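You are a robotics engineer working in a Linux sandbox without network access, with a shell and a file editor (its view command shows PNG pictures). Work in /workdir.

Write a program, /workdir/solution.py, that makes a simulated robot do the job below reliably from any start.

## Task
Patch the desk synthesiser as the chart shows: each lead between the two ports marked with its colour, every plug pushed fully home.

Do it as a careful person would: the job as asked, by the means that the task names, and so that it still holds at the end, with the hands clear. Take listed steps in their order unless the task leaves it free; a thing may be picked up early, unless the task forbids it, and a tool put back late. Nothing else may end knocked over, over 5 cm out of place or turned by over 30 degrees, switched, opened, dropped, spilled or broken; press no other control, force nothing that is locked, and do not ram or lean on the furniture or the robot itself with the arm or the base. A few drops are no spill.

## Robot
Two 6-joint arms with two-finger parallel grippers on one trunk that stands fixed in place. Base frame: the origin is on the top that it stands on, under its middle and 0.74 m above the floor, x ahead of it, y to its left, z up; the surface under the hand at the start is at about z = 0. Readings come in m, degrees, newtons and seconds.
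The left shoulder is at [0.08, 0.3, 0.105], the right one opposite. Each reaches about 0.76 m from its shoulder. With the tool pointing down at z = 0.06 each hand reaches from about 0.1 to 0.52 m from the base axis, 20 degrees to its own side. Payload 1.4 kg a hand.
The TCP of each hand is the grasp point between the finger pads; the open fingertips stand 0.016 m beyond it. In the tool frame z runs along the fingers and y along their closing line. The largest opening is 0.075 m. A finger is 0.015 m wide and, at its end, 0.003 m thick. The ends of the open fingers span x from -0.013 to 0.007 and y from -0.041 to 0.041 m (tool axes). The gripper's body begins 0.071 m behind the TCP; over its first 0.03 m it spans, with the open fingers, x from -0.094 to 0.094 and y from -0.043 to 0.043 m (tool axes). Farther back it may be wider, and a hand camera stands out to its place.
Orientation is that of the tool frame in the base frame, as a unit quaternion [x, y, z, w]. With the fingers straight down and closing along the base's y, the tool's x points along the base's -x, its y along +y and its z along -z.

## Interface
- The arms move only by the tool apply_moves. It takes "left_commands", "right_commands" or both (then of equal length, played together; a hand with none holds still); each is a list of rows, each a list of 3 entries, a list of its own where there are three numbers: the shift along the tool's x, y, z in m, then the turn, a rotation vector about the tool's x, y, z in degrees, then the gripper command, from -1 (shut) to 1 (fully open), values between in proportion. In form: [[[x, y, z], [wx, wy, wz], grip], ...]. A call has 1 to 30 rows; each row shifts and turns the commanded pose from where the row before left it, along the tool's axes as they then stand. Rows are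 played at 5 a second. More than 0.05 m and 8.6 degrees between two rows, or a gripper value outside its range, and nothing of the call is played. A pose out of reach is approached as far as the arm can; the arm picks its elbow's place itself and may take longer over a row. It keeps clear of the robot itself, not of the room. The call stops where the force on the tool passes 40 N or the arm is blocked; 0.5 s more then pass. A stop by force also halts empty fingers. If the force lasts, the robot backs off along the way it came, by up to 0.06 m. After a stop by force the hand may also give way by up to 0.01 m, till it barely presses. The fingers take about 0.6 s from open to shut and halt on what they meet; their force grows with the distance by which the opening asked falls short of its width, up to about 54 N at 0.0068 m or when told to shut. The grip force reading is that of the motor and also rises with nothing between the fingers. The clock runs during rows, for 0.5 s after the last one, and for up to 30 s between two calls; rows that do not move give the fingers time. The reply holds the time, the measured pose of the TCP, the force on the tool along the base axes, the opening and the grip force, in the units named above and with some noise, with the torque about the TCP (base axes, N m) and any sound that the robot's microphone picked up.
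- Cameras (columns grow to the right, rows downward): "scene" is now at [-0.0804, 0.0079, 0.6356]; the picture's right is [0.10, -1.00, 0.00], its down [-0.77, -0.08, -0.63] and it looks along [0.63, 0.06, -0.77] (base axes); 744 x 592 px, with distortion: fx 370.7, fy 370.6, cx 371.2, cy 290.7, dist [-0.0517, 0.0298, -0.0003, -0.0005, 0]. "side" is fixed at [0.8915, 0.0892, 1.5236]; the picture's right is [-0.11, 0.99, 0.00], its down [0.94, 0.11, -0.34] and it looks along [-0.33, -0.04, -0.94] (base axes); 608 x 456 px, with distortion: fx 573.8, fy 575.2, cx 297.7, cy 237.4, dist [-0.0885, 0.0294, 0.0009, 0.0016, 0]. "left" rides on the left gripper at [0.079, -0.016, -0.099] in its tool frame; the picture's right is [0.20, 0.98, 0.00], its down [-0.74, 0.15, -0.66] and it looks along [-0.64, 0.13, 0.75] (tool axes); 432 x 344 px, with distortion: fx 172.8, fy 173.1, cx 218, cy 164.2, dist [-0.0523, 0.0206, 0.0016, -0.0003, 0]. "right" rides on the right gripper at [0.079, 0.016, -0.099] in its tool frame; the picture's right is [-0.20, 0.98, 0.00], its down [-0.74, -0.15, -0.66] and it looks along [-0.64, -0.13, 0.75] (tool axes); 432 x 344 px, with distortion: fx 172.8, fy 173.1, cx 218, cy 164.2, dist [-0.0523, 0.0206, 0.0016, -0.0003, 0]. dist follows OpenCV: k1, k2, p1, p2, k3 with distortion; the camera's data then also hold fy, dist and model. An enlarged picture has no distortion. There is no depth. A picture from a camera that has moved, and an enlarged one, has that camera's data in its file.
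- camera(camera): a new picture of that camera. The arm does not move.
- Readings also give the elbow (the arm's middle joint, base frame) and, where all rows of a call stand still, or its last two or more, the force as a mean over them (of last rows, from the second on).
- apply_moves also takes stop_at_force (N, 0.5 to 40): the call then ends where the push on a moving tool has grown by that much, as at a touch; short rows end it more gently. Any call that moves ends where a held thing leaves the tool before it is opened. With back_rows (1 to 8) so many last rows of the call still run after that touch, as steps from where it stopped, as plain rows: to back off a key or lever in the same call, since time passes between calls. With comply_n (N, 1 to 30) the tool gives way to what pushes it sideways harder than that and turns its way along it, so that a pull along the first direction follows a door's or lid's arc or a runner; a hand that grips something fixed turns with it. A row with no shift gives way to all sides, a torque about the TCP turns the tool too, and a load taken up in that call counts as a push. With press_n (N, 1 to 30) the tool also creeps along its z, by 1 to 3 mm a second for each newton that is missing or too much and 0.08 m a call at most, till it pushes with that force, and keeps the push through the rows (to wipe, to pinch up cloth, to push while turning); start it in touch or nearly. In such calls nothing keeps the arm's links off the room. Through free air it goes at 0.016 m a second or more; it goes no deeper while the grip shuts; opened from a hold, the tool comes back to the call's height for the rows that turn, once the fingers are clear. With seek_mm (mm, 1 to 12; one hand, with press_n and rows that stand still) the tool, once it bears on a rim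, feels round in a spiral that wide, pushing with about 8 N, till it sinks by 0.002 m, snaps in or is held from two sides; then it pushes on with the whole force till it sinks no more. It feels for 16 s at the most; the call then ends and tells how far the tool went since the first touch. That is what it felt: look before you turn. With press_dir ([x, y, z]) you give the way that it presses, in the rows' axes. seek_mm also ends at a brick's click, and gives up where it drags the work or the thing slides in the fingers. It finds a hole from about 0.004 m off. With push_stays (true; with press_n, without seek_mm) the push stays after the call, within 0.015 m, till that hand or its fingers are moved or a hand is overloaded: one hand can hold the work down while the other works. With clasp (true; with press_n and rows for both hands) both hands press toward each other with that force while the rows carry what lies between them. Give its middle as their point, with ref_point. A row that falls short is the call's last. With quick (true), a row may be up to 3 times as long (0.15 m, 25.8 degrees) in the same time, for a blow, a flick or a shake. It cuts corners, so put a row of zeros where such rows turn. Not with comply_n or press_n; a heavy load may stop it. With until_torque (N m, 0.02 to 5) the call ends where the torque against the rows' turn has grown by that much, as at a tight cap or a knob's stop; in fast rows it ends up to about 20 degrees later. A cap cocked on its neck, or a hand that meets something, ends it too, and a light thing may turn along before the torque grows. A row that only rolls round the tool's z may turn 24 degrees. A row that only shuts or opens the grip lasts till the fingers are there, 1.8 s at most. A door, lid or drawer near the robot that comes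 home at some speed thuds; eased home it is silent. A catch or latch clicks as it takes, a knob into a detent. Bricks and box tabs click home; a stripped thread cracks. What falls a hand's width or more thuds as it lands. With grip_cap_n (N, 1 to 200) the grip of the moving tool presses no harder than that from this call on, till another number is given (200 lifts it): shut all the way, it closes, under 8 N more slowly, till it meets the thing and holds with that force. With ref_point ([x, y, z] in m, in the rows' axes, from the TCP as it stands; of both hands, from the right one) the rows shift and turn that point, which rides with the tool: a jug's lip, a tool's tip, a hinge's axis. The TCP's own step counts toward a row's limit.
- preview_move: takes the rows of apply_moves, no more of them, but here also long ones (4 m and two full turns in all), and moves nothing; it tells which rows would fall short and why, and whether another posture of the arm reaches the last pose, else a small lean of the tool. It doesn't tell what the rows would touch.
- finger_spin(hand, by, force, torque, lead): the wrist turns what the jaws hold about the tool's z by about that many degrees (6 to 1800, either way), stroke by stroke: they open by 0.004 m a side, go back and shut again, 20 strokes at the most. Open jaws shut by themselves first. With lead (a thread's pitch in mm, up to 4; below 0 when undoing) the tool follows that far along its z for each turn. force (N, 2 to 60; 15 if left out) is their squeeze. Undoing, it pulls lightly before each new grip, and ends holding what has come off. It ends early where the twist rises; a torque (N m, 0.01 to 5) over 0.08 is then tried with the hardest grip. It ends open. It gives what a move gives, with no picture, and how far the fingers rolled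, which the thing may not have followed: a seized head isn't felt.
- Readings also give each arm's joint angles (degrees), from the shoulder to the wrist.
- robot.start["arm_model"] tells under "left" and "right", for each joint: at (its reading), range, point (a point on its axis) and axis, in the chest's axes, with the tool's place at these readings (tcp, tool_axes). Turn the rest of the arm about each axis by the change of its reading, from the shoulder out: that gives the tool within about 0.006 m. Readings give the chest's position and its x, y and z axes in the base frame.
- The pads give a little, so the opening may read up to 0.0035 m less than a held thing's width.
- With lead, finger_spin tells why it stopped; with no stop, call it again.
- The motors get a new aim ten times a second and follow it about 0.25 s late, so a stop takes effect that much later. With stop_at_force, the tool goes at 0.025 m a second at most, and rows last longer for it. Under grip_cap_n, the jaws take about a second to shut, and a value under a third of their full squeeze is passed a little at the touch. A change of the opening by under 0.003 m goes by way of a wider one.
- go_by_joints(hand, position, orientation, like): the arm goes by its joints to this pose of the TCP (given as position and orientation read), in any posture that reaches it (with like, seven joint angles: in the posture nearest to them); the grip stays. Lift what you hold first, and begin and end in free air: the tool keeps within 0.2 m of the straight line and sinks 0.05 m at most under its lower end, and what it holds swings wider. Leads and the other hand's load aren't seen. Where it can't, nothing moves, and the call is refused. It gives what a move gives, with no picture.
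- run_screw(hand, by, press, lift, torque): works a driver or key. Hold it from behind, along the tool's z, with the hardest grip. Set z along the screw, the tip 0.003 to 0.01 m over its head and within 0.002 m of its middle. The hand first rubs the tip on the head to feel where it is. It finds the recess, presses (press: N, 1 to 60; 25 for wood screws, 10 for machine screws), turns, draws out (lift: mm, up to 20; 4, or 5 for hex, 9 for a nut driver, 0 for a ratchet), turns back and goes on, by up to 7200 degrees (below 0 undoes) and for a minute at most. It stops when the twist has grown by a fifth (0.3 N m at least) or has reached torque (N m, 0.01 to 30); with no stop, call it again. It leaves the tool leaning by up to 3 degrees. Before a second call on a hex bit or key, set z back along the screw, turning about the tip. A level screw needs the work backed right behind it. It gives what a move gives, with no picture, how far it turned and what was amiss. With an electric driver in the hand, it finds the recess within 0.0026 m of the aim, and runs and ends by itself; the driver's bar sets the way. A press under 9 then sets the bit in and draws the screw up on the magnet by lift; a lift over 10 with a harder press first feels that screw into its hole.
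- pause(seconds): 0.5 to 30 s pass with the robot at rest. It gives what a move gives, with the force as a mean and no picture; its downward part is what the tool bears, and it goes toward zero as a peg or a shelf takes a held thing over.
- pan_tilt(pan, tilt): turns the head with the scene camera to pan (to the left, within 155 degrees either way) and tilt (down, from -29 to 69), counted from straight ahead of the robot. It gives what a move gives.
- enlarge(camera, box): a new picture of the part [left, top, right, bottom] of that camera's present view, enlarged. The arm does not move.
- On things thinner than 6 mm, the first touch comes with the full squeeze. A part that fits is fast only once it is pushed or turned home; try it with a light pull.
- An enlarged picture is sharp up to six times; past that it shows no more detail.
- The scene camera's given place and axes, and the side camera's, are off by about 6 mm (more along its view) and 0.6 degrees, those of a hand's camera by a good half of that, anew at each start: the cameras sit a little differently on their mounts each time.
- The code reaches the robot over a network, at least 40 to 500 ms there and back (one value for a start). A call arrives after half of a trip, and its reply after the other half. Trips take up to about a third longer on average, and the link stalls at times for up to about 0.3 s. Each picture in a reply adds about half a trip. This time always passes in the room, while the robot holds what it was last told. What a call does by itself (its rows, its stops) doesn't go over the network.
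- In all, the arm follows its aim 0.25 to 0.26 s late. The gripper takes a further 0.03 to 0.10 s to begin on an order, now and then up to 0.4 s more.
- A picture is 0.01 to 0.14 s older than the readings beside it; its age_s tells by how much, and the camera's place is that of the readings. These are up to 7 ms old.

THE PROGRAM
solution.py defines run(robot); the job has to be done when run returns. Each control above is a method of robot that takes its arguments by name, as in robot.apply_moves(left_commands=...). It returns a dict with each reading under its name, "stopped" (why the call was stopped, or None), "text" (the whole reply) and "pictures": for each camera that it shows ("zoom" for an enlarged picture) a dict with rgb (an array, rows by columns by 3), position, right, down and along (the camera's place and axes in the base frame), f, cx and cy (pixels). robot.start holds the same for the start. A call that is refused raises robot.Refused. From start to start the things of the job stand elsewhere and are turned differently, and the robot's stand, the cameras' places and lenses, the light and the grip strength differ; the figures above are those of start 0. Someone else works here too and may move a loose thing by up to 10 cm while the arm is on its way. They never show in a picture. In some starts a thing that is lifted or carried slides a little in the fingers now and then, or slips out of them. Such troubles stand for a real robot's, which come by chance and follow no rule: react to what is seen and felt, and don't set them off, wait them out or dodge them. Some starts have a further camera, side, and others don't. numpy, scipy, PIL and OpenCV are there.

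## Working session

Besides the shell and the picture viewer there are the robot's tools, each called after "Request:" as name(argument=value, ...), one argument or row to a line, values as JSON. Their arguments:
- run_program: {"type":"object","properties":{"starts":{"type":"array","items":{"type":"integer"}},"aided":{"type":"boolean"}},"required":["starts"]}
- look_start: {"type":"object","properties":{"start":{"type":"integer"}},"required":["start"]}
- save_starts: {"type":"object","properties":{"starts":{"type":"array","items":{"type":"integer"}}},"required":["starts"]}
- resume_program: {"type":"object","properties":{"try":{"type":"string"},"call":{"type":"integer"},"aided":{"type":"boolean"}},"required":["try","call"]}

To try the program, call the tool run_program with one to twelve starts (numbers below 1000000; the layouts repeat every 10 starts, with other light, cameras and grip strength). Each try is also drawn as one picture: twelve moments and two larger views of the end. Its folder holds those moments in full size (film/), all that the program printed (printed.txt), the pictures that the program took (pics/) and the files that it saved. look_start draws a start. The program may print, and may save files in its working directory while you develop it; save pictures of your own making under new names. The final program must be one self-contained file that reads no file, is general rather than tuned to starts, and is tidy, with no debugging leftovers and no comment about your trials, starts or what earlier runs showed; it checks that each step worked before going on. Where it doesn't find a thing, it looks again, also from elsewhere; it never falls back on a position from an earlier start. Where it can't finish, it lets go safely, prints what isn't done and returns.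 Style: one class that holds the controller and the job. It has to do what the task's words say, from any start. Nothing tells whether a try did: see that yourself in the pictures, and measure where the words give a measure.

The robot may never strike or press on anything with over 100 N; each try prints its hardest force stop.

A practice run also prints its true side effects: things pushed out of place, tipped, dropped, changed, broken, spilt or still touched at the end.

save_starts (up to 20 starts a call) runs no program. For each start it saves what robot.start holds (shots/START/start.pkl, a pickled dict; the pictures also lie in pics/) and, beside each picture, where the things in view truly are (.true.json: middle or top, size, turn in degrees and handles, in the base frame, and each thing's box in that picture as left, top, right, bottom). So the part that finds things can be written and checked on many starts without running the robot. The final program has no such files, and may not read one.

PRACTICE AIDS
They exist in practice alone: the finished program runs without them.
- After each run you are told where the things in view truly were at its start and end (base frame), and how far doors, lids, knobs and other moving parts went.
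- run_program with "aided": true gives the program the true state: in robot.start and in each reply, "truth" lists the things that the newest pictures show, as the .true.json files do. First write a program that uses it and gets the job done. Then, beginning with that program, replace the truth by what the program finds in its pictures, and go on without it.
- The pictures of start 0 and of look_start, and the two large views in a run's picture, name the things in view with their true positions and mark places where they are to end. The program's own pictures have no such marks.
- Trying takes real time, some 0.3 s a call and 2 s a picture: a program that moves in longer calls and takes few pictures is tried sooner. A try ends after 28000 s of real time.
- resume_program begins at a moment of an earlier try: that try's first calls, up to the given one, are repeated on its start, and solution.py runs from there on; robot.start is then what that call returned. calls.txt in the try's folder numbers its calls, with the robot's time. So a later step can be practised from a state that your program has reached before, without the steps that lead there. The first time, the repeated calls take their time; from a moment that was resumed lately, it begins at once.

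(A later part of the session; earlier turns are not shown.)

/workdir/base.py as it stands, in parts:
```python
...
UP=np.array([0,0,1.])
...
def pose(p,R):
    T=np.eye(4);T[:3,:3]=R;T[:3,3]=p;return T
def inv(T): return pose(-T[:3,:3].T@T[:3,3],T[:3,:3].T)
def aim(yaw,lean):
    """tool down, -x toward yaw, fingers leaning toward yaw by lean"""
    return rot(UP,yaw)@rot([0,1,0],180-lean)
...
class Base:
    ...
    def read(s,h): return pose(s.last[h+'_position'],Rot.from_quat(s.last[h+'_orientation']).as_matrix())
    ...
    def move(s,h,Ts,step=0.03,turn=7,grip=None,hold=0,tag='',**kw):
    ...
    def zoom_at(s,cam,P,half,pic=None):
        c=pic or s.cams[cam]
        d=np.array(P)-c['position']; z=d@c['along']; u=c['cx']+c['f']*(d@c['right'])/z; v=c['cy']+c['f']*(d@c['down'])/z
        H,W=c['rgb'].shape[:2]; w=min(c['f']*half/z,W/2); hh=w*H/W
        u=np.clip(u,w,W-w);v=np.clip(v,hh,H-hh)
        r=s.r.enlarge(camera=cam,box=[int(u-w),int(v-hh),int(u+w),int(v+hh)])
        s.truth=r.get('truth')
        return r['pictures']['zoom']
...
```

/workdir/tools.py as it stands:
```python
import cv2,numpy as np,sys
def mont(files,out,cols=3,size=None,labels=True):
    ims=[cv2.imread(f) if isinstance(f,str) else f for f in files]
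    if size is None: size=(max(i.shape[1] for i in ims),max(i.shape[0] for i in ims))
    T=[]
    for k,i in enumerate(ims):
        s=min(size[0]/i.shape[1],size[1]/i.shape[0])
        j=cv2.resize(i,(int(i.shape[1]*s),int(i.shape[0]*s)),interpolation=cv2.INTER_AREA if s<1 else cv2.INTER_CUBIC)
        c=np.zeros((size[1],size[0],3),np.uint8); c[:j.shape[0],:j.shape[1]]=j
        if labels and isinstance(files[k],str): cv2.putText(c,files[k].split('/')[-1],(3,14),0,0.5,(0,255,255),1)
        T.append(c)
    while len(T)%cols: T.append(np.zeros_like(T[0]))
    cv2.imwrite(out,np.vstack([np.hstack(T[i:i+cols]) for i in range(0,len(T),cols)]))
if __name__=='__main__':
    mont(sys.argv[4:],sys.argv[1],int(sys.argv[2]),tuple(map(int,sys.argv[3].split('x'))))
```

Request:
run_program(
  starts=[0,2],
  aided=true,
)

```text
start 0: the program ran to its end; ended at 31 s after 20 calls; force stops 0; side effects: dm lead yellow b is still touched; picture: runs/005_start0/film.png
truly, at the start (base frame, m): green synthesiser lead middle [0.339, -0.416, 0.003]; green patch plug middle [0.451, -0.425, 0.007], turned 63.0 degrees; green patch plug middle [0.435, -0.47, 0.007], turned -102.0 degrees; red synthesiser lead middle [0.518, -0.301, 0.012]; red patch plug middle [0.494, -0.192, 0.016], turned 136.0 degrees; red patch plug middle [0.542, -0.192, 0.016], turned 34.0 degrees; yellow synthesiser lead middle [0.398, -0.301, 0.012]; yellow patch plug middle [0.374, -0.192, 0.016], turned 134.0 degrees; yellow patch plug middle [0.422, -0.192, 0.016], turned 49.0 degrees; blue synthesiser lead middle [0.518, 0.341, 0.012]; blue patch plug middle [0.542, 0.232, 0.016], turned -33.0 degrees; blue patch plug middle [0.494, 0.232, 0.016], turned -132.0 degrees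; white synthesiser lead middle [0.208, 0.456, 0.003]; white patch plug middle [0.283, 0.539, 0.007], turned 102.0 degrees; white patch plug middle [0.311, 0.5, 0.007], turned -30.0 degrees; orange synthesiser lead middle [0.398, 0.341, 0.012]
truly, at the end (base frame, m): green synthesiser lead middle [0.339, -0.416, 0.003]; green patch plug middle [0.451, -0.425, 0.007], turned 63.0 degrees; green patch plug middle [0.435, -0.47, 0.007], turned -102.0 degrees; red synthesiser lead middle [0.518, -0.301, 0.012]; red patch plug middle [0.494, -0.192, 0.016], turned 173.0 degrees; red patch plug middle [0.542, -0.192, 0.016], turned 34.0 degrees; yellow synthesiser lead middle [0.491, -0.154, 0.048]; yellow patch plug middle [0.384, -0.199, 0.016], turned 106.0 degrees; yellow patch plug middle [0.442, -0.231, 0.071], turned 80.0 degrees; blue synthesiser lead middle [0.518, 0.341, 0.012]; blue patch plug middle [0.542, 0.232, 0.016], turned -33.0 degrees; blue patch plug middle [0.494, 0.232, 0.016], turned -132.0 degrees; white synthesiser lead middle [0.208, 0.456, 0.003]; white patch plug middle [0.283, 0.539, 0.007], turned 102.0 degrees; white patch plug middle [0.311, 0.5, 0.007], turned -30.0 degrees; orange synthesiser lead middle [0.398, 0.341, 0.012]
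 -1.6  4.1] [ 0.2 -0.3 -0.1] F [1.4, -1.8, 2.7] w 0.0137 6.8 q [ -7.8  16.2 113.3  31.2  33.8 -67.5]  
     local [13.   0.1  9.4] tilt 33 lean 58.3 [([0.382, -0.201, 0.016], 90), ([0.444, -0.235, 0.038], 33)]
26.4 arc35 right p [ 0.4472 -0.2273  0.0515] err [ 1.6 -2.6  7. ] [ 0.1 -0.8 -0.2] F [-0.6, -0.8, 1.7] w 0.0137 6.6 q [ -6.3  16.4 114.2  27.7  34.4 -64.9]  
     local [13.4 -0.8  7.8] tilt 39 lean 58.4 [([0.383, -0.2, 0.016], 90), ([0.448, -0.228, 0.036], 39)]
27.9 up right p [ 0.4432 -0.2268  0.0724] err [-2.4 -2.1 -7.1] [ 0.3  0.7 -0.3] F [0.3, 1.0, -3.6] w 0.0128 53.9 q [ -6.3  14.4 111.2  33.8  34.3 -64.7]  
     local [13.2 -0.1  7.9] tilt 39 lean 58.1 [([0.383, -0.201, 0.016], 90), ([0.443, -0.227, 0.057], 39)]
29.8 up right p [ 0.4448 -0.223   0.0841] err [-1.7 -0.9  0.6] [ 0.2 -0.3 -0.3] F [-5.4, -1.4, -1.9] w 0.0129 54.5 q [  5.3  18.   93.6  54.   63.  -61.1]  
     local [13.9 -0.1  7. ] tilt 67 lean 30.4 [([0.384, -0.199, 0.016], 90), ([0.442, -0.231, 0.071], 67)]

start 2: the program ran to its end; ended at 27 s after 20 calls; force stops 0; side effects: dm lead yellow b is still touched; picture: runs/005_start2/film.png
truly, at the start (base frame, m): green synthesiser lead middle [0.222, -0.467, 0.003]; green patch plug middle [0.334, -0.466, 0.007], turned 54.0 degrees; green patch plug middle [0.324, -0.513, 0.007], turned -78.0 degrees; red synthesiser lead middle [0.518, -0.301, 0.012]; red patch plug middle [0.494, -0.192, 0.016], turned 155.0 degrees; red patch plug middle [0.542, -0.192, 0.016], turned 25.0 degrees; yellow synthesiser lead middle [0.398, -0.301, 0.012]; yellow patch plug middle [0.374, -0.192, 0.016], turned 148.0 degrees; yellow patch plug middle [0.422, -0.192, 0.016], turned 32.0 degrees; blue synthesiser lead middle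 [0.518, 0.341, 0.012]; blue patch plug middle [0.542, 0.232, 0.016], turned -24.0 degrees; blue patch plug middle [0.494, 0.232, 0.016], turned -149.0 degrees; white synthesiser lead middle [0.29, 0.57, 0.003]; white patch plug middle [0.401, 0.562, 0.007], turned 50.0 degrees; white patch plug middle [0.388, 0.516, 0.007], turned -82.0 degrees; orange synthesiser lead middle [0.398, 0.341, 0.012]
truly, at the end (base frame, m): green synthesiser lead middle [0.222, -0.467, 0.003]; green patch plug middle [0.334, -0.466, 0.007], turned 54.0 degrees; green patch plug middle [0.324, -0.513, 0.007], turned -78.0 degrees; red synthesiser lead middle [0.518, -0.301, 0.012]; red patch plug middle [0.494, -0.192, 0.016], turned 171.0 degrees; red patch plug middle [0.542, -0.192, 0.016], turned 25.0 degrees; yellow synthesiser lead middle [0.492, -0.158, 0.05]; yellow patch plug middle [0.386, -0.199, 0.016], turned 101.0 degrees; yellow patch plug middle [0.443, -0.229, 0.07], turned 81.0 degrees; blue synthesiser lead middle [0.518, 0.341, 0.012]; blue patch plug middle [0.542, 0.232, 0.016], turned -24.0 degrees; blue patch plug middle [0.494, 0.232, 0.016], turned -149.0 degrees; white synthesiser lead middle [0.29, 0.57, 0.003]; white patch plug middle [0.401, 0.562, 0.007], turned 50.0 degrees; white patch plug middle [0.388, 0.516, 0.007], turned -82.0 degrees; orange synthesiser lead middle [0.398, 0.341, 0.012]
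.8  3.7] [ 0.5 -0.2 -0.4] F [2.4, -2.9, 2.0] w 0.0134 14.5 q [ -8.1  16.4 113.2  31.1  33.7 -67.3]  
     local [ 9.1 -1.9  9.3] tilt 21 lean 58.5 [([0.381, -0.202, 0.016], 90), ([0.447, -0.235, 0.041], 21)]
23.1 arc35 right p [ 0.4478 -0.2271  0.0511] err [ 2.2 -2.4  6.6] [ 0.3 -0.8 -0.2] F [1.5, -2.9, 3.0] w 0.0134 14.6 q [ -6.4  16.5 114.2  27.3  34.2 -64.7]  
     local [ 9.9 -1.9  7. ] tilt 28 lean 58.6 [([0.385, -0.201, 0.016], 89), ([0.45, -0.227, 0.039], 28)]
24.8 up right p [ 0.4429 -0.2255  0.0732] err [-2.7 -0.8 -6.3] [ 0.2  0.9 -0.3] F [-0.9, 0.8, -2.0] w 0.0128 46.0 q [ -6.1  14.4 110.9  34.1  34.5 -64.5]  
     local [ 9.9 -1.   7.2] tilt 29 lean 57.9 [([0.386, -0.202, 0.016], 90), ([0.444, -0.225, 0.061], 29)]
26.4 up right p [ 0.4445 -0.2237  0.0837] err [-2.  -1.6  0.2] [ 0.4 -0.3  0.2] F [-3.7, -0.9, -1.4] w 0.0128 46.0 q [  5.1  18.1  93.7  54.2  62.6 -61.7]  
     local [12.5  0.6  9.7] tilt 57 lean 30.5 [([0.386, -0.199, 0.016], 90), ([0.442, -0.229, 0.069], 57)]
```

```bash
cd /workdir; for d in $(ls -d runs/* | tail -2); do grep . $d/printed.txt; ls -l --time-style=full-iso $d/printed.txt $d/solution.py; done; python3 tools.py tmp/m.png 4 400x318 $(for d in $(ls -d runs/* | tail -2); do ls $d/pics/*.png | grep -v 000_; done)
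```

```text
3.3 hover right p [ 0.423  -0.2052  0.0732] err [ 1.  -2.4 -3. ] [-0.3  0.6  0.1] F [2.9, -1.3, 0.2] w 0.0379 0.0 q [ 3.6 21.8 92.6 65.7 80.2 93.6]  
5.3 down right p [ 0.4239 -0.2052  0.0269] err [ 1.9 -2.4  4.7] [-0.3 -0.5  0. ] F [-0.1, -0.8, 1.7] w 0.0379 0.0 q [  3.7  23.7 100.9  54.3  80.2  93.7]  
8.6 shut right p [ 0.4239 -0.2037  0.0267] err [ 1.9 -0.9  4.5] [-0.  -0.6 -0.1] F [1.6, -0.2, 1.8] w 0.0138 6.7 q [  3.8  23.6 101.1  54.   80.1  94. ]  
     local [ 9.7 -0.  12.6] tilt 90 lean 10.0 [([0.374, -0.192, 0.016], 90), ([0.424, -0.192, 0.016], 90)]
10.4 lift right p [ 0.4206 -0.2038  0.0903] err [-1.4 -1.  -5.9] [-0.1  0.8 -0.2] F [-3.7, -0.8, -2.6] w 0.0138 7.2 q [ 3.8 20.7 90.2 69.2 80.1 94. ]  
     local [ 9.9 -0.5 12.2] tilt 90 lean 9.9 [([0.37, -0.192, 0.016], 90), ([0.42, -0.192, 0.08], 90)]
16.4 over right p [ 0.4297 -0.2637  0.0735] err [-1.3  1.1 -0.8] [-0.5  0.  -0.5] F [-3.4, 3.8, -1.6] w 0.0137 7.3 q [-12.5  14.1 110.4  43.   33.4 -75.3]  
     local [12.3  1.4 13.2] tilt 26 lean 57.5 [([0.38, -0.204, 0.016], 90), ([0.43, -0.259, 0.056], 26)]
18.2 touch right p [ 0.4313 -0.2644  0.0563] err [0.3 0.4 6. ] [-0.3 -0.2 -0.1] F [0.2, 1.5, 3.6] w 0.0137 7.0 q [-12.7  16.3 111.7  40.3  33.1 -76.5]  
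     local [11.4  0.9 12.4] tilt 27 lean 57.7 [([0.381, -0.203, 0.016], 90), ([0.432, -0.26, 0.04], 27)]
20.2 arc-10 right p [ 0.4354 -0.2574  0.0559] err [ 1.3 -1.1  4. ] [-0.  -0.4 -0.1] F [1.0, -2.0, 0.8] w 0.0137 7.2 q [-11.5  16.3 112.3  37.5  32.9 -73.9]  
     local [13.1  0.4 11. ] tilt 29 lean 58.1 [([0.381, -0.203, 0.016], 90), ([0.436, -0.255, 0.039], 29)]
22.3 arc5 right p [ 0.4389 -0.2473  0.0551] err [ 0.8 -2.   2.7] [ 0.2 -0.2 -0.2] F [1.5, -1.8, 1.2] w 0.0137 7.1 q [ -9.8  16.3 112.7  34.7  33.2 -70.8]  
     local [12.9 -0.6  9.8] tilt 31 lean 58.3 [([0.381, -0.202, 0.016], 90), ([0.44, -0.246, 0.039], 31)]
24.3 arc20 right p [ 0.4436 -0.2361  0.054 ] err [ 1.6 -1.6  4.1] [ 0.2 -0.3 -0.1] F [1.4, -1.8, 2.7] w 0.0137 6.8 q [ -7.8  16.2 113.3  31.2  33.8 -67.5]  
     local [13.   0.1  9.4] tilt 33 lean 58.3 [([0.382, -0.201, 0.016], 90), ([0.444, -0.235, 0.038], 33)]
26.4 arc35 right p [ 0.4472 -0.2273  0.0515] err [ 1.6 -2.6  7. ] [ 0.1 -0.8 -0.2] F [-0.6, -0.8, 1.7] w 0.0137 6.6 q [ -6.3  16.4 114.2  27.7  34.4 -64.9]  
     local [13.4 -0.8  7.8] tilt 39 lean 58.4 [([0.383, -0.2, 0.016], 90), ([0.448, -0.228, 0.036], 39)]
27.9 up right p [ 0.4432 -0.2268  0.0724] err [-2.4 -2.1 -7.1] [ 0.3  0.7 -0.3] F [0.3, 1.0, -3.6] w 0.0128 53.9 q [ -6.3  14.4 111.2  33.8  34.3 -64.7]  
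     local [13.2 -0.1  7.9] tilt 39 lean 58.1 [([0.383, -0.201, 0.016], 90), ([0.443, -0.227, 0.057], 39)]
29.8 up right p [ 0.4448 -0.223   0.0841] err [-1.7 -0.9  0.6] [ 0.2 -0.3 -0.3] F [-5.4, -1.4, -1.9] w 0.0129 54.5 q [  5.3  18.   93.6  54.   63.  -61.1]  
     local [13.9 -0.1  7. ] tilt 67 lean 30.4 [([0.384, -0.199, 0.016], 90), ([0.442, -0.231, 0.071], 67)]
-rw-r--r-- 1 agent agent 4424 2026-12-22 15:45:52.539578150 +0000 runs/005_start0/printed.txt
-rw-r--r-- 1 agent agent 7729 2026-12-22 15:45:09.674128528 +0000 runs/005_start0/solution.py
3.3 hover right p [ 0.4227 -0.205   0.0728] err [ 0.7 -2.2 -3.4] [-0.3  0.6  0.1] F [4.2, 0.2, 0.0] w 0.0381 0.0 q [ 3.7 21.7 92.8 65.5 80.3 93.7]  
5.2 down right p [ 0.4237 -0.205   0.0267] err [ 1.7 -2.2  4.5] [-0.2 -0.7  0. ] F [2.9, 0.1, 2.6] w 0.0381 0.0 q [  3.7  23.5 101.2  54.   80.3  93.7]  
7.6 shut right p [ 0.4231 -0.2041  0.0248] err [ 1.1 -1.3  2.6] [-0.1 -0.7  0. ] F [-1.3, -0.3, 0.8] w 0.0134 14.5 q [  3.8  23.6 101.5  53.7  80.1  93.9]  
     local [10.4  1.8 10.8] tilt 90 lean 9.9 [([0.374, -0.192, 0.016], 90), ([0.425, -0.192, 0.016], 90)]
9.1 lift right p [ 0.4199 -0.2045  0.0894] err [-2.1 -1.7 -6.8] [-0.2  0.9 -0. ] F [-4.1, -0.5, -3.2] w 0.0134 15.1 q [ 3.7 20.7 90.5 69.1 80.1 93.9]  
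     local [10.9  1.2 10.4] tilt 90 lean 9.9 [([0.371, -0.192, 0.016], 90), ([0.421, -0.192, 0.081], 90)]
14.9 over right p [ 0.4289 -0.2652  0.0728] err [-2.1 -0.4 -1.5] [-0.7  0.1 -0.6] F [-5.0, 3.8, -0.9] w 0.0134 14.9 q [-12.7  14.1 110.3  43.5  33.6 -75.7]  
     local [ 7.1 -0.7 12.7] tilt 19 lean 57.3 [([0.378, -0.204, 0.017], 83), ([0.432, -0.259, 0.06], 19)]
16.6 touch right p [ 0.4316 -0.2662  0.0537] err [ 0.6 -1.4  3.4] [-0.6 -0.3 -0.3] F [-0.6, 1.7, 2.4] w 0.0134 14.2 q [-12.8  16.4 112.1  39.7  33.3 -76.5]  
     local [ 7.  -0.9 12.7] tilt 19 lean 57.5 [([0.379, -0.204, 0.016], 90), ([0.435, -0.26, 0.041], 19)]
18.2 arc-10 right p [ 0.4349 -0.2596  0.0539] err [ 0.8 -3.3  2. ] [-0.3 -0.2 -0.4] F [1.6, -3.4, 2.0] w 0.0134 14.9 q [-11.7  16.4 112.3  37.7  33.3 -74.2]  
     local [ 8.5 -1.6 10.6] tilt 18 lean 57.8 [([0.379, -0.204, 0.016], 90), ([0.438, -0.256, 0.041], 18)]
19.8 arc5 right p [ 0.4395 -0.2473  0.0542] err [ 1.4 -2.   1.8] [ 0.2 -0.1 -0.2] F [3.1, -2.1, 0.8] w 0.0134 14.9 q [ -9.8  16.4 112.7  34.5  33.3 -70.7]  
     local [ 9.1 -1.2 10.3] tilt 19 lean 58.2 [([0.38, -0.203, 0.016], 90), ([0.442, -0.244, 0.041], 19)]
21.4 arc20 right p [ 0.4441 -0.2373  0.0536] err [ 2.1 -2.8  3.7] [ 0.5 -0.2 -0.4] F [2.4, -2.9, 2.0] w 0.0134 14.5 q [ -8.1  16.4 113.2  31.1  33.7 -67.3]  
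     local [ 9.1 -1.9  9.3] tilt 21 lean 58.5 [([0.381, -0.202, 0.016], 90), ([0.447, -0.235, 0.041], 21)]
23.1 arc35 right p [ 0.4478 -0.2271  0.0511] err [ 2.2 -2.4  6.6] [ 0.3 -0.8 -0.2] F [1.5, -2.9, 3.0] w 0.0134 14.6 q [ -6.4  16.5 114.2  27.3  34.2 -64.7]  
     local [ 9.9 -1.9  7. ] tilt 28 lean 58.6 [([0.385, -0.201, 0.016], 89), ([0.45, -0.227, 0.039], 28)]
24.8 up right p [ 0.4429 -0.2255  0.0732] err [-2.7 -0.8 -6.3] [ 0.2  0.9 -0.3] F [-0.9, 0.8, -2.0] w 0.0128 46.0 q [ -6.1  14.4 110.9  34.1  34.5 -64.5]  
     local [ 9.9 -1.   7.2] tilt 29 lean 57.9 [([0.386, -0.202, 0.016], 90), ([0.444, -0.225, 0.061], 29)]
26.4 up right p [ 0.4445 -0.2237  0.0837] err [-2.  -1.6  0.2] [ 0.4 -0.3  0.2] F [-3.7, -0.9, -1.4] w 0.0128 46.0 q [  5.1  18.1  93.7  54.2  62.6 -61.7]  
     local [12.5  0.6  9.7] tilt 57 lean 30.5 [([0.386, -0.199, 0.016], 90), ([0.442, -0.229, 0.069], 57)]
-rw-r--r-- 1 agent agent 4438 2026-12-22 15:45:50.175578256 +0000 runs/005_start2/printed.txt
-rw-r--r-- 1 agent agent 7729 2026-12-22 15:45:09.445290618 +0000 runs/005_start2/solution.py
```

View /workdir/tmp/m.png

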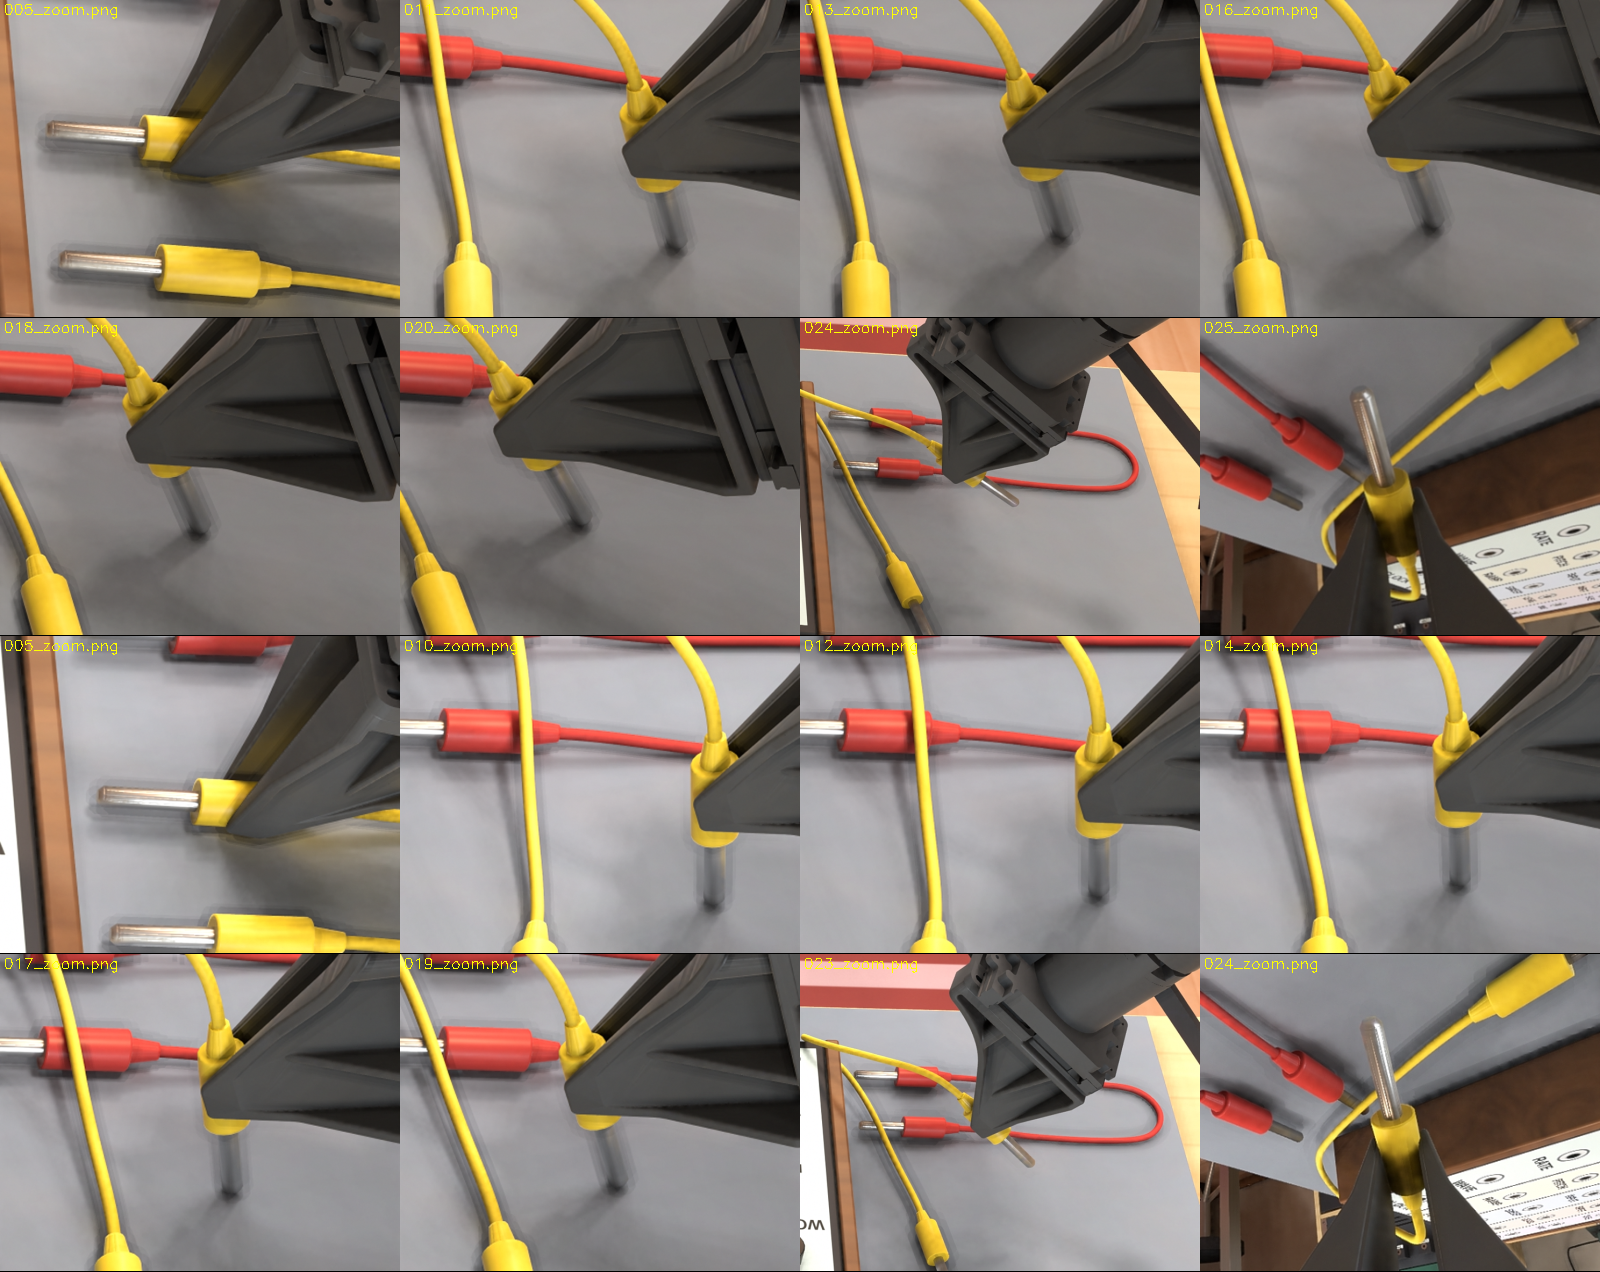

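```bash
cd /workdir; cat >> base.py <<'EOF'
_log=open('log.txt','w')
def print(*a):
    _log.write(' '.join(str(x) for x in a)+'\n'); _log.flush()
EOF
cat > e4.py <<'EOF'
def run(robot):
    b=Base(robot); b.cams=dict(robot.start['pictures'])
    h='right'
    var={5.6:0,2.6:1,-1.8:2,-4.0:3}[robot.start['head pan, tilt'][0]]
    def rep():
        T=b.read(h)
        t=[x for x in b.last.get('truth',[]) if x['name']=='yellow patch plug']
        x=min(t,key=lambda x:np.linalg.norm(x['centre']-T[:3,3]))
        print('     local',np.round(1000*(inv(T)@np.append(x['centre'],1))[:3],1),'lean',round(np.degrees(np.arccos(-T[2,2])),1),[(y['centre'],y['tilt']) for y in t])
        return np.array(x['centre'])
    if var==3:
        b.move('right',pose([0.47,-0.03,0.25],aim(75,60)),grip=-0.6)
        b.move('left',pose([0.47,0.06,0.25],aim(-75,60)),grip=-0.6)
        for y in (0.04,0.025,0.015,0.008,0.003,-0.002):
            b.move('left',pose([0.47,y,0.25],aim(-75,60)),step=0.005)
        b.zoom_at('scene',[0.47,0,0.25],0.06)
        b.zoom_at('side',[0.15,0.27,0.2],0.2);b.zoom_at('scene',[0.12,0.27,0.2],0.2)
        return
    R=aim(-90,-36)
    G=np.array([0.422,-0.209,0.016]); loc=np.array([-0.002,0,0.011])
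    P=G-R@loc
    b.move(h,pose(P+[0,0,0.05],R),grip=0.0,tag='hover')
    b.move(h,pose(P-[0,0,0.004],R),step=0.01,tag='down')
    b.move(h,b.cmd[h],grip=-1,tag='shut'); rep()
    b.zoom_at('scene',G,0.06)
    b.move(h,pose(P+[0,0,0.07],R),tag='lift');rep()
    R=aim(75,[57,51,54][var]); H=np.array([0.503,0.02,0.055])
    b.move(h,[pose([0.42,-0.2,0.13],aim(0,20)),pose([0.45,-0.15,0.13],R),pose(H+[0,0,0.07],R)],tag='over')
    for i in range(3):
        c=rep(); T=b.cmd[h].copy(); T[:3,3]+=H+[0,0,0.034+0.008]-c; b.move(h,T,tag='adj')
    rep()
    robot.enlarge(camera='right',box=[140,50,300,180]); robot.camera(camera='right'); b.zoom_at('scene',H,0.06)
    T=b.cmd[h].copy()
    if var==0:
        for i in range(9):
            T=T.copy(); T[2,3]-=0.005; b.move(h,T,step=0.003,tag='dn'); rep()
    else:
        T[2,3]-=0.006; b.move(h,T); rep()
        b.move(h,T,hold=3,press_n=20,seek_mm=6,press_dir=(R.T@-UP).tolist(),tag='seek'); rep()
        b.cmd[h]=b.read(h)
    robot.enlarge(camera='right',box=[140,50,300,180]); b.zoom_at('scene',H,0.06)
    b.move(h,b.cmd[h],grip=-0.2,tag='open'); rep()
    T=b.cmd[h].copy(); T[:3,3]-=0.06*R[:,2]; b.move(h,T,tag='back'); rep()
    b.zoom_at('scene',H+[0,-0.1,0],0.2)
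EOF
cat base.py e4.py > solution.py
```

```text
(no output)
```

Request:
run_program(
  starts=[0,2,3,4],
  aided=true,
)

```text
start 0: the program ran to its end; ended at 35 s after 27 calls; force stops 0; side effects: none; picture: runs/006_start0/film.png
truly, at the start (base frame, m): green synthesiser lead middle [0.339, -0.416, 0.003]; green patch plug middle [0.451, -0.425, 0.007], turned 63.0 degrees; green patch plug middle [0.435, -0.47, 0.007], turned -102.0 degrees; red synthesiser lead middle [0.518, -0.301, 0.012]; red patch plug middle [0.494, -0.192, 0.016], turned 136.0 degrees; red patch plug middle [0.542, -0.192, 0.016], turned 34.0 degrees; yellow synthesiser lead middle [0.398, -0.301, 0.012]; yellow patch plug middle [0.374, -0.192, 0.016], turned 134.0 degrees; yellow patch plug middle [0.422, -0.192, 0.016], turned 49.0 degrees; blue synthesiser lead middle [0.518, 0.341, 0.012]; blue patch plug middle [0.542, 0.232, 0.016], turned -33.0 degrees; blue patch plug middle [0.494, 0.232, 0.016], turned -132.0 degrees; white synthesiser lead middle [0.208, 0.456, 0.003]; white patch plug middle [0.283, 0.539, 0.007], turned 102.0 degrees; white patch plug middle [0.311, 0.5, 0.007], turned -30.0 degrees; orange synthesiser lead middle [0.398, 0.341, 0.012]
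truly, at the end (base frame, m): green synthesiser lead middle [0.339, -0.416, 0.003]; green patch plug middle [0.451, -0.425, 0.007], turned 63.0 degrees; green patch plug middle [0.435, -0.47, 0.007], turned -102.0 degrees; red synthesiser lead middle [0.518, -0.301, 0.012]; red patch plug middle [0.494, -0.192, 0.016], turned 136.0 degrees; red patch plug middle [0.542, -0.192, 0.016], turned 33.0 degrees; yellow synthesiser lead middle [0.554, -0.074, 0.048]; yellow patch plug middle [0.444, -0.175, 0.028], turned 25.0 degrees; yellow patch plug middle [0.505, 0.034, 0.062], turned -101.0 degrees; blue synthesiser lead middle [0.518, 0.341, 0.012]; blue patch plug middle [0.542, 0.232, 0.016], turned -33.0 degrees; blue patch plug middle [0.494, 0.232, 0.016], turned -134.0 degrees; white synthesiser lead middle [0.208, 0.456, 0.003]; white patch plug middle [0.283, 0.539, 0.007], turned 102.0 degrees; white patch plug middle [0.311, 0.5, 0.007], turned -30.0 degrees; orange synthesiser lead middle [0.398, 0.341, 0.012]

start 2: the program ran to its end; ended at 30 s after 20 calls; force stops 0; side effects: none; picture: runs/006_start2/film.png
truly, at the start (base frame, m): green synthesiser lead middle [0.222, -0.467, 0.003]; green patch plug middle [0.334, -0.466, 0.007], turned 54.0 degrees; green patch plug middle [0.324, -0.513, 0.007], turned -78.0 degrees; red synthesiser lead middle [0.518, -0.301, 0.012]; red patch plug middle [0.494, -0.192, 0.016], turned 155.0 degrees; red patch plug middle [0.542, -0.192, 0.016], turned 25.0 degrees; yellow synthesiser lead middle [0.398, -0.301, 0.012]; yellow patch plug middle [0.374, -0.192, 0.016], turned 148.0 degrees; yellow patch plug middle [0.422, -0.192, 0.016], turned 32.0 degrees; blue synthesiser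 lead middle [0.518, 0.341, 0.012]; blue patch plug middle [0.542, 0.232, 0.016], turned -24.0 degrees; blue patch plug middle [0.494, 0.232, 0.016], turned -149.0 degrees; white synthesiser lead middle [0.29, 0.57, 0.003]; white patch plug middle [0.401, 0.562, 0.007], turned 50.0 degrees; white patch plug middle [0.388, 0.516, 0.007], turned -82.0 degrees; orange synthesiser lead middle [0.398, 0.341, 0.012]
truly, at the end (base frame, m): green synthesiser lead middle [0.222, -0.467, 0.003]; green patch plug middle [0.334, -0.466, 0.007], turned 54.0 degrees; green patch plug middle [0.324, -0.513, 0.007], turned -78.0 degrees; red synthesiser lead middle [0.518, -0.301, 0.012]; red patch plug middle [0.494, -0.192, 0.016], turned 155.0 degrees; red patch plug middle [0.542, -0.192, 0.016], turned 25.0 degrees; yellow synthesiser lead middle [0.53, -0.07, 0.095]; yellow patch plug middle [0.434, -0.177, 0.026], turned 65.0 degrees; yellow patch plug middle [0.499, 0.02, 0.072], turned 75.0 degrees; blue synthesiser lead middle [0.518, 0.341, 0.012]; blue patch plug middle [0.542, 0.232, 0.016], turned -24.0 degrees; blue patch plug middle [0.494, 0.232, 0.016], turned -149.0 degrees; white synthesiser lead middle [0.29, 0.57, 0.003]; white patch plug middle [0.401, 0.562, 0.007], turned 50.0 degrees; white patch plug middle [0.388, 0.516, 0.007], turned -82.0 degrees; orange synthesiser lead middle [0.398, 0.341, 0.012]

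start 3: the program ran to its end; ended at 41 s after 20 calls; force stops 1, the hardest at 40 N; side effects: none; picture: runs/006_start3/film.png
truly, at the start (base frame, m): green synthesiser lead middle [0.221, -0.539, 0.003]; green patch plug middle [0.299, -0.46, 0.007], turned 100.0 degrees; green patch plug middle [0.325, -0.5, 0.007], turned -32.0 degrees; red synthesiser lead middle [0.518, -0.301, 0.012]; red patch plug middle [0.494, -0.192, 0.016], turned 155.0 degrees; red patch plug middle [0.542, -0.192, 0.016], turned 25.0 degrees; yellow synthesiser lead middle [0.398, -0.301, 0.012]; yellow patch plug middle [0.374, -0.192, 0.016], turned 148.0 degrees; yellow patch plug middle [0.422, -0.192, 0.016], turned 32.0 degrees; blue synthesiser lead middle [0.518, 0.341, 0.012]; blue patch plug middle [0.542, 0.232, 0.016], turned -24.0 degrees; blue patch plug middle [0.494, 0.232, 0.016], turned -149.0 degrees; white synthesiser lead middle [0.095, 0.46, 0.003]; white patch plug middle [0.194, 0.514, 0.007], turned 82.0 degrees; white patch plug middle [0.207, 0.467, 0.007], turned -50.0 degrees; orange synthesiser lead middle [0.398, 0.341, 0.012]
truly, at the end (base frame, m): green synthesiser lead middle [0.221, -0.539, 0.003]; red synthesiser lead middle [0.518, -0.301, 0.012]; red patch plug middle [0.494, -0.192, 0.016], turned 155.0 degrees; red patch plug middle [0.542, -0.192, 0.016], turned 25.0 degrees; yellow synthesiser lead middle [0.553, -0.068, 0.046]; yellow patch plug middle [0.446, -0.176, 0.029], turned 39.0 degrees; yellow patch plug middle [0.506, 0.04, 0.062], turned -98.0 degrees; blue synthesiser lead middle [0.518, 0.341, 0.012]; blue patch plug middle [0.542, 0.232, 0.016], turned -24.0 degrees; blue patch plug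 middle [0.494, 0.232, 0.016], turned -150.0 degrees; white synthesiser lead middle [0.095, 0.46, 0.003]; white patch plug middle [0.194, 0.514, 0.007], turned 82.0 degrees; white patch plug middle [0.207, 0.467, 0.007], turned -50.0 degrees; orange synthesiser lead middle [0.398, 0.341, 0.012]; orange patch plug middle [0.422, 0.232, 0.016], turned -31.0 degrees; orange patch plug middle [0.374, 0.232, 0.016], turned -148.0 degrees

start 4: the program ran to its end; ended at 17 s after 11 calls; force stops 0; side effects: none; picture: runs/006_start4/film.png
truly, at the start (base frame, m): green synthesiser lead middle [0.163, -0.514, 0.003]; green patch plug middle [0.258, -0.456, 0.007], turned 86.0 degrees; green patch plug middle [0.274, -0.501, 0.007], turned -46.0 degrees; red synthesiser lead middle [0.518, -0.301, 0.012]; red patch plug middle [0.494, -0.192, 0.016], turned 155.0 degrees; red patch plug middle [0.542, -0.192, 0.016], turned 25.0 degrees; yellow synthesiser lead middle [0.398, -0.301, 0.012]; yellow patch plug middle [0.374, -0.192, 0.016], turned 148.0 degrees; yellow patch plug middle [0.422, -0.192, 0.016], turned 32.0 degrees; blue synthesiser lead middle [0.518, 0.341, 0.012]; blue patch plug middle [0.542, 0.232, 0.016], turned -24.0 degrees; blue patch plug middle [0.494, 0.232, 0.016], turned -149.0 degrees; white synthesiser lead middle [0.291, 0.515, 0.003]; white patch plug middle [0.402, 0.505, 0.007], turned 49.0 degrees; white patch plug middle [0.388, 0.459, 0.007], turned -84.0 degrees; orange synthesiser lead middle [0.398, 0.341, 0.012]
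truly, at the end (base frame, m): green synthesiser lead middle [0.163, -0.514, 0.003]; green patch plug middle [0.258, -0.456, 0.007], turned 86.0 degrees; green patch plug middle [0.274, -0.501, 0.007], turned -46.0 degrees; red synthesiser lead middle [0.518, -0.301, 0.012]; red patch plug middle [0.494, -0.192, 0.016], turned 155.0 degrees; red patch plug middle [0.542, -0.192, 0.016], turned 25.0 degrees; yellow synthesiser lead middle [0.398, -0.301, 0.012]; yellow patch plug middle [0.374, -0.192, 0.016], turned 148.0 degrees; yellow patch plug middle [0.422, -0.192, 0.016], turned 32.0 degrees; blue synthesiser lead middle [0.518, 0.341, 0.012]; blue patch plug middle [0.542, 0.232, 0.016], turned -24.0 degrees; blue patch plug middle [0.494, 0.232, 0.016], turned -149.0 degrees; white synthesiser lead middle [0.291, 0.515, 0.003]; white patch plug middle [0.402, 0.505, 0.007], turned 49.0 degrees; white patch plug middle [0.388, 0.459, 0.007], turned -84.0 degrees; orange synthesiser lead middle [0.398, 0.341, 0.012]
```

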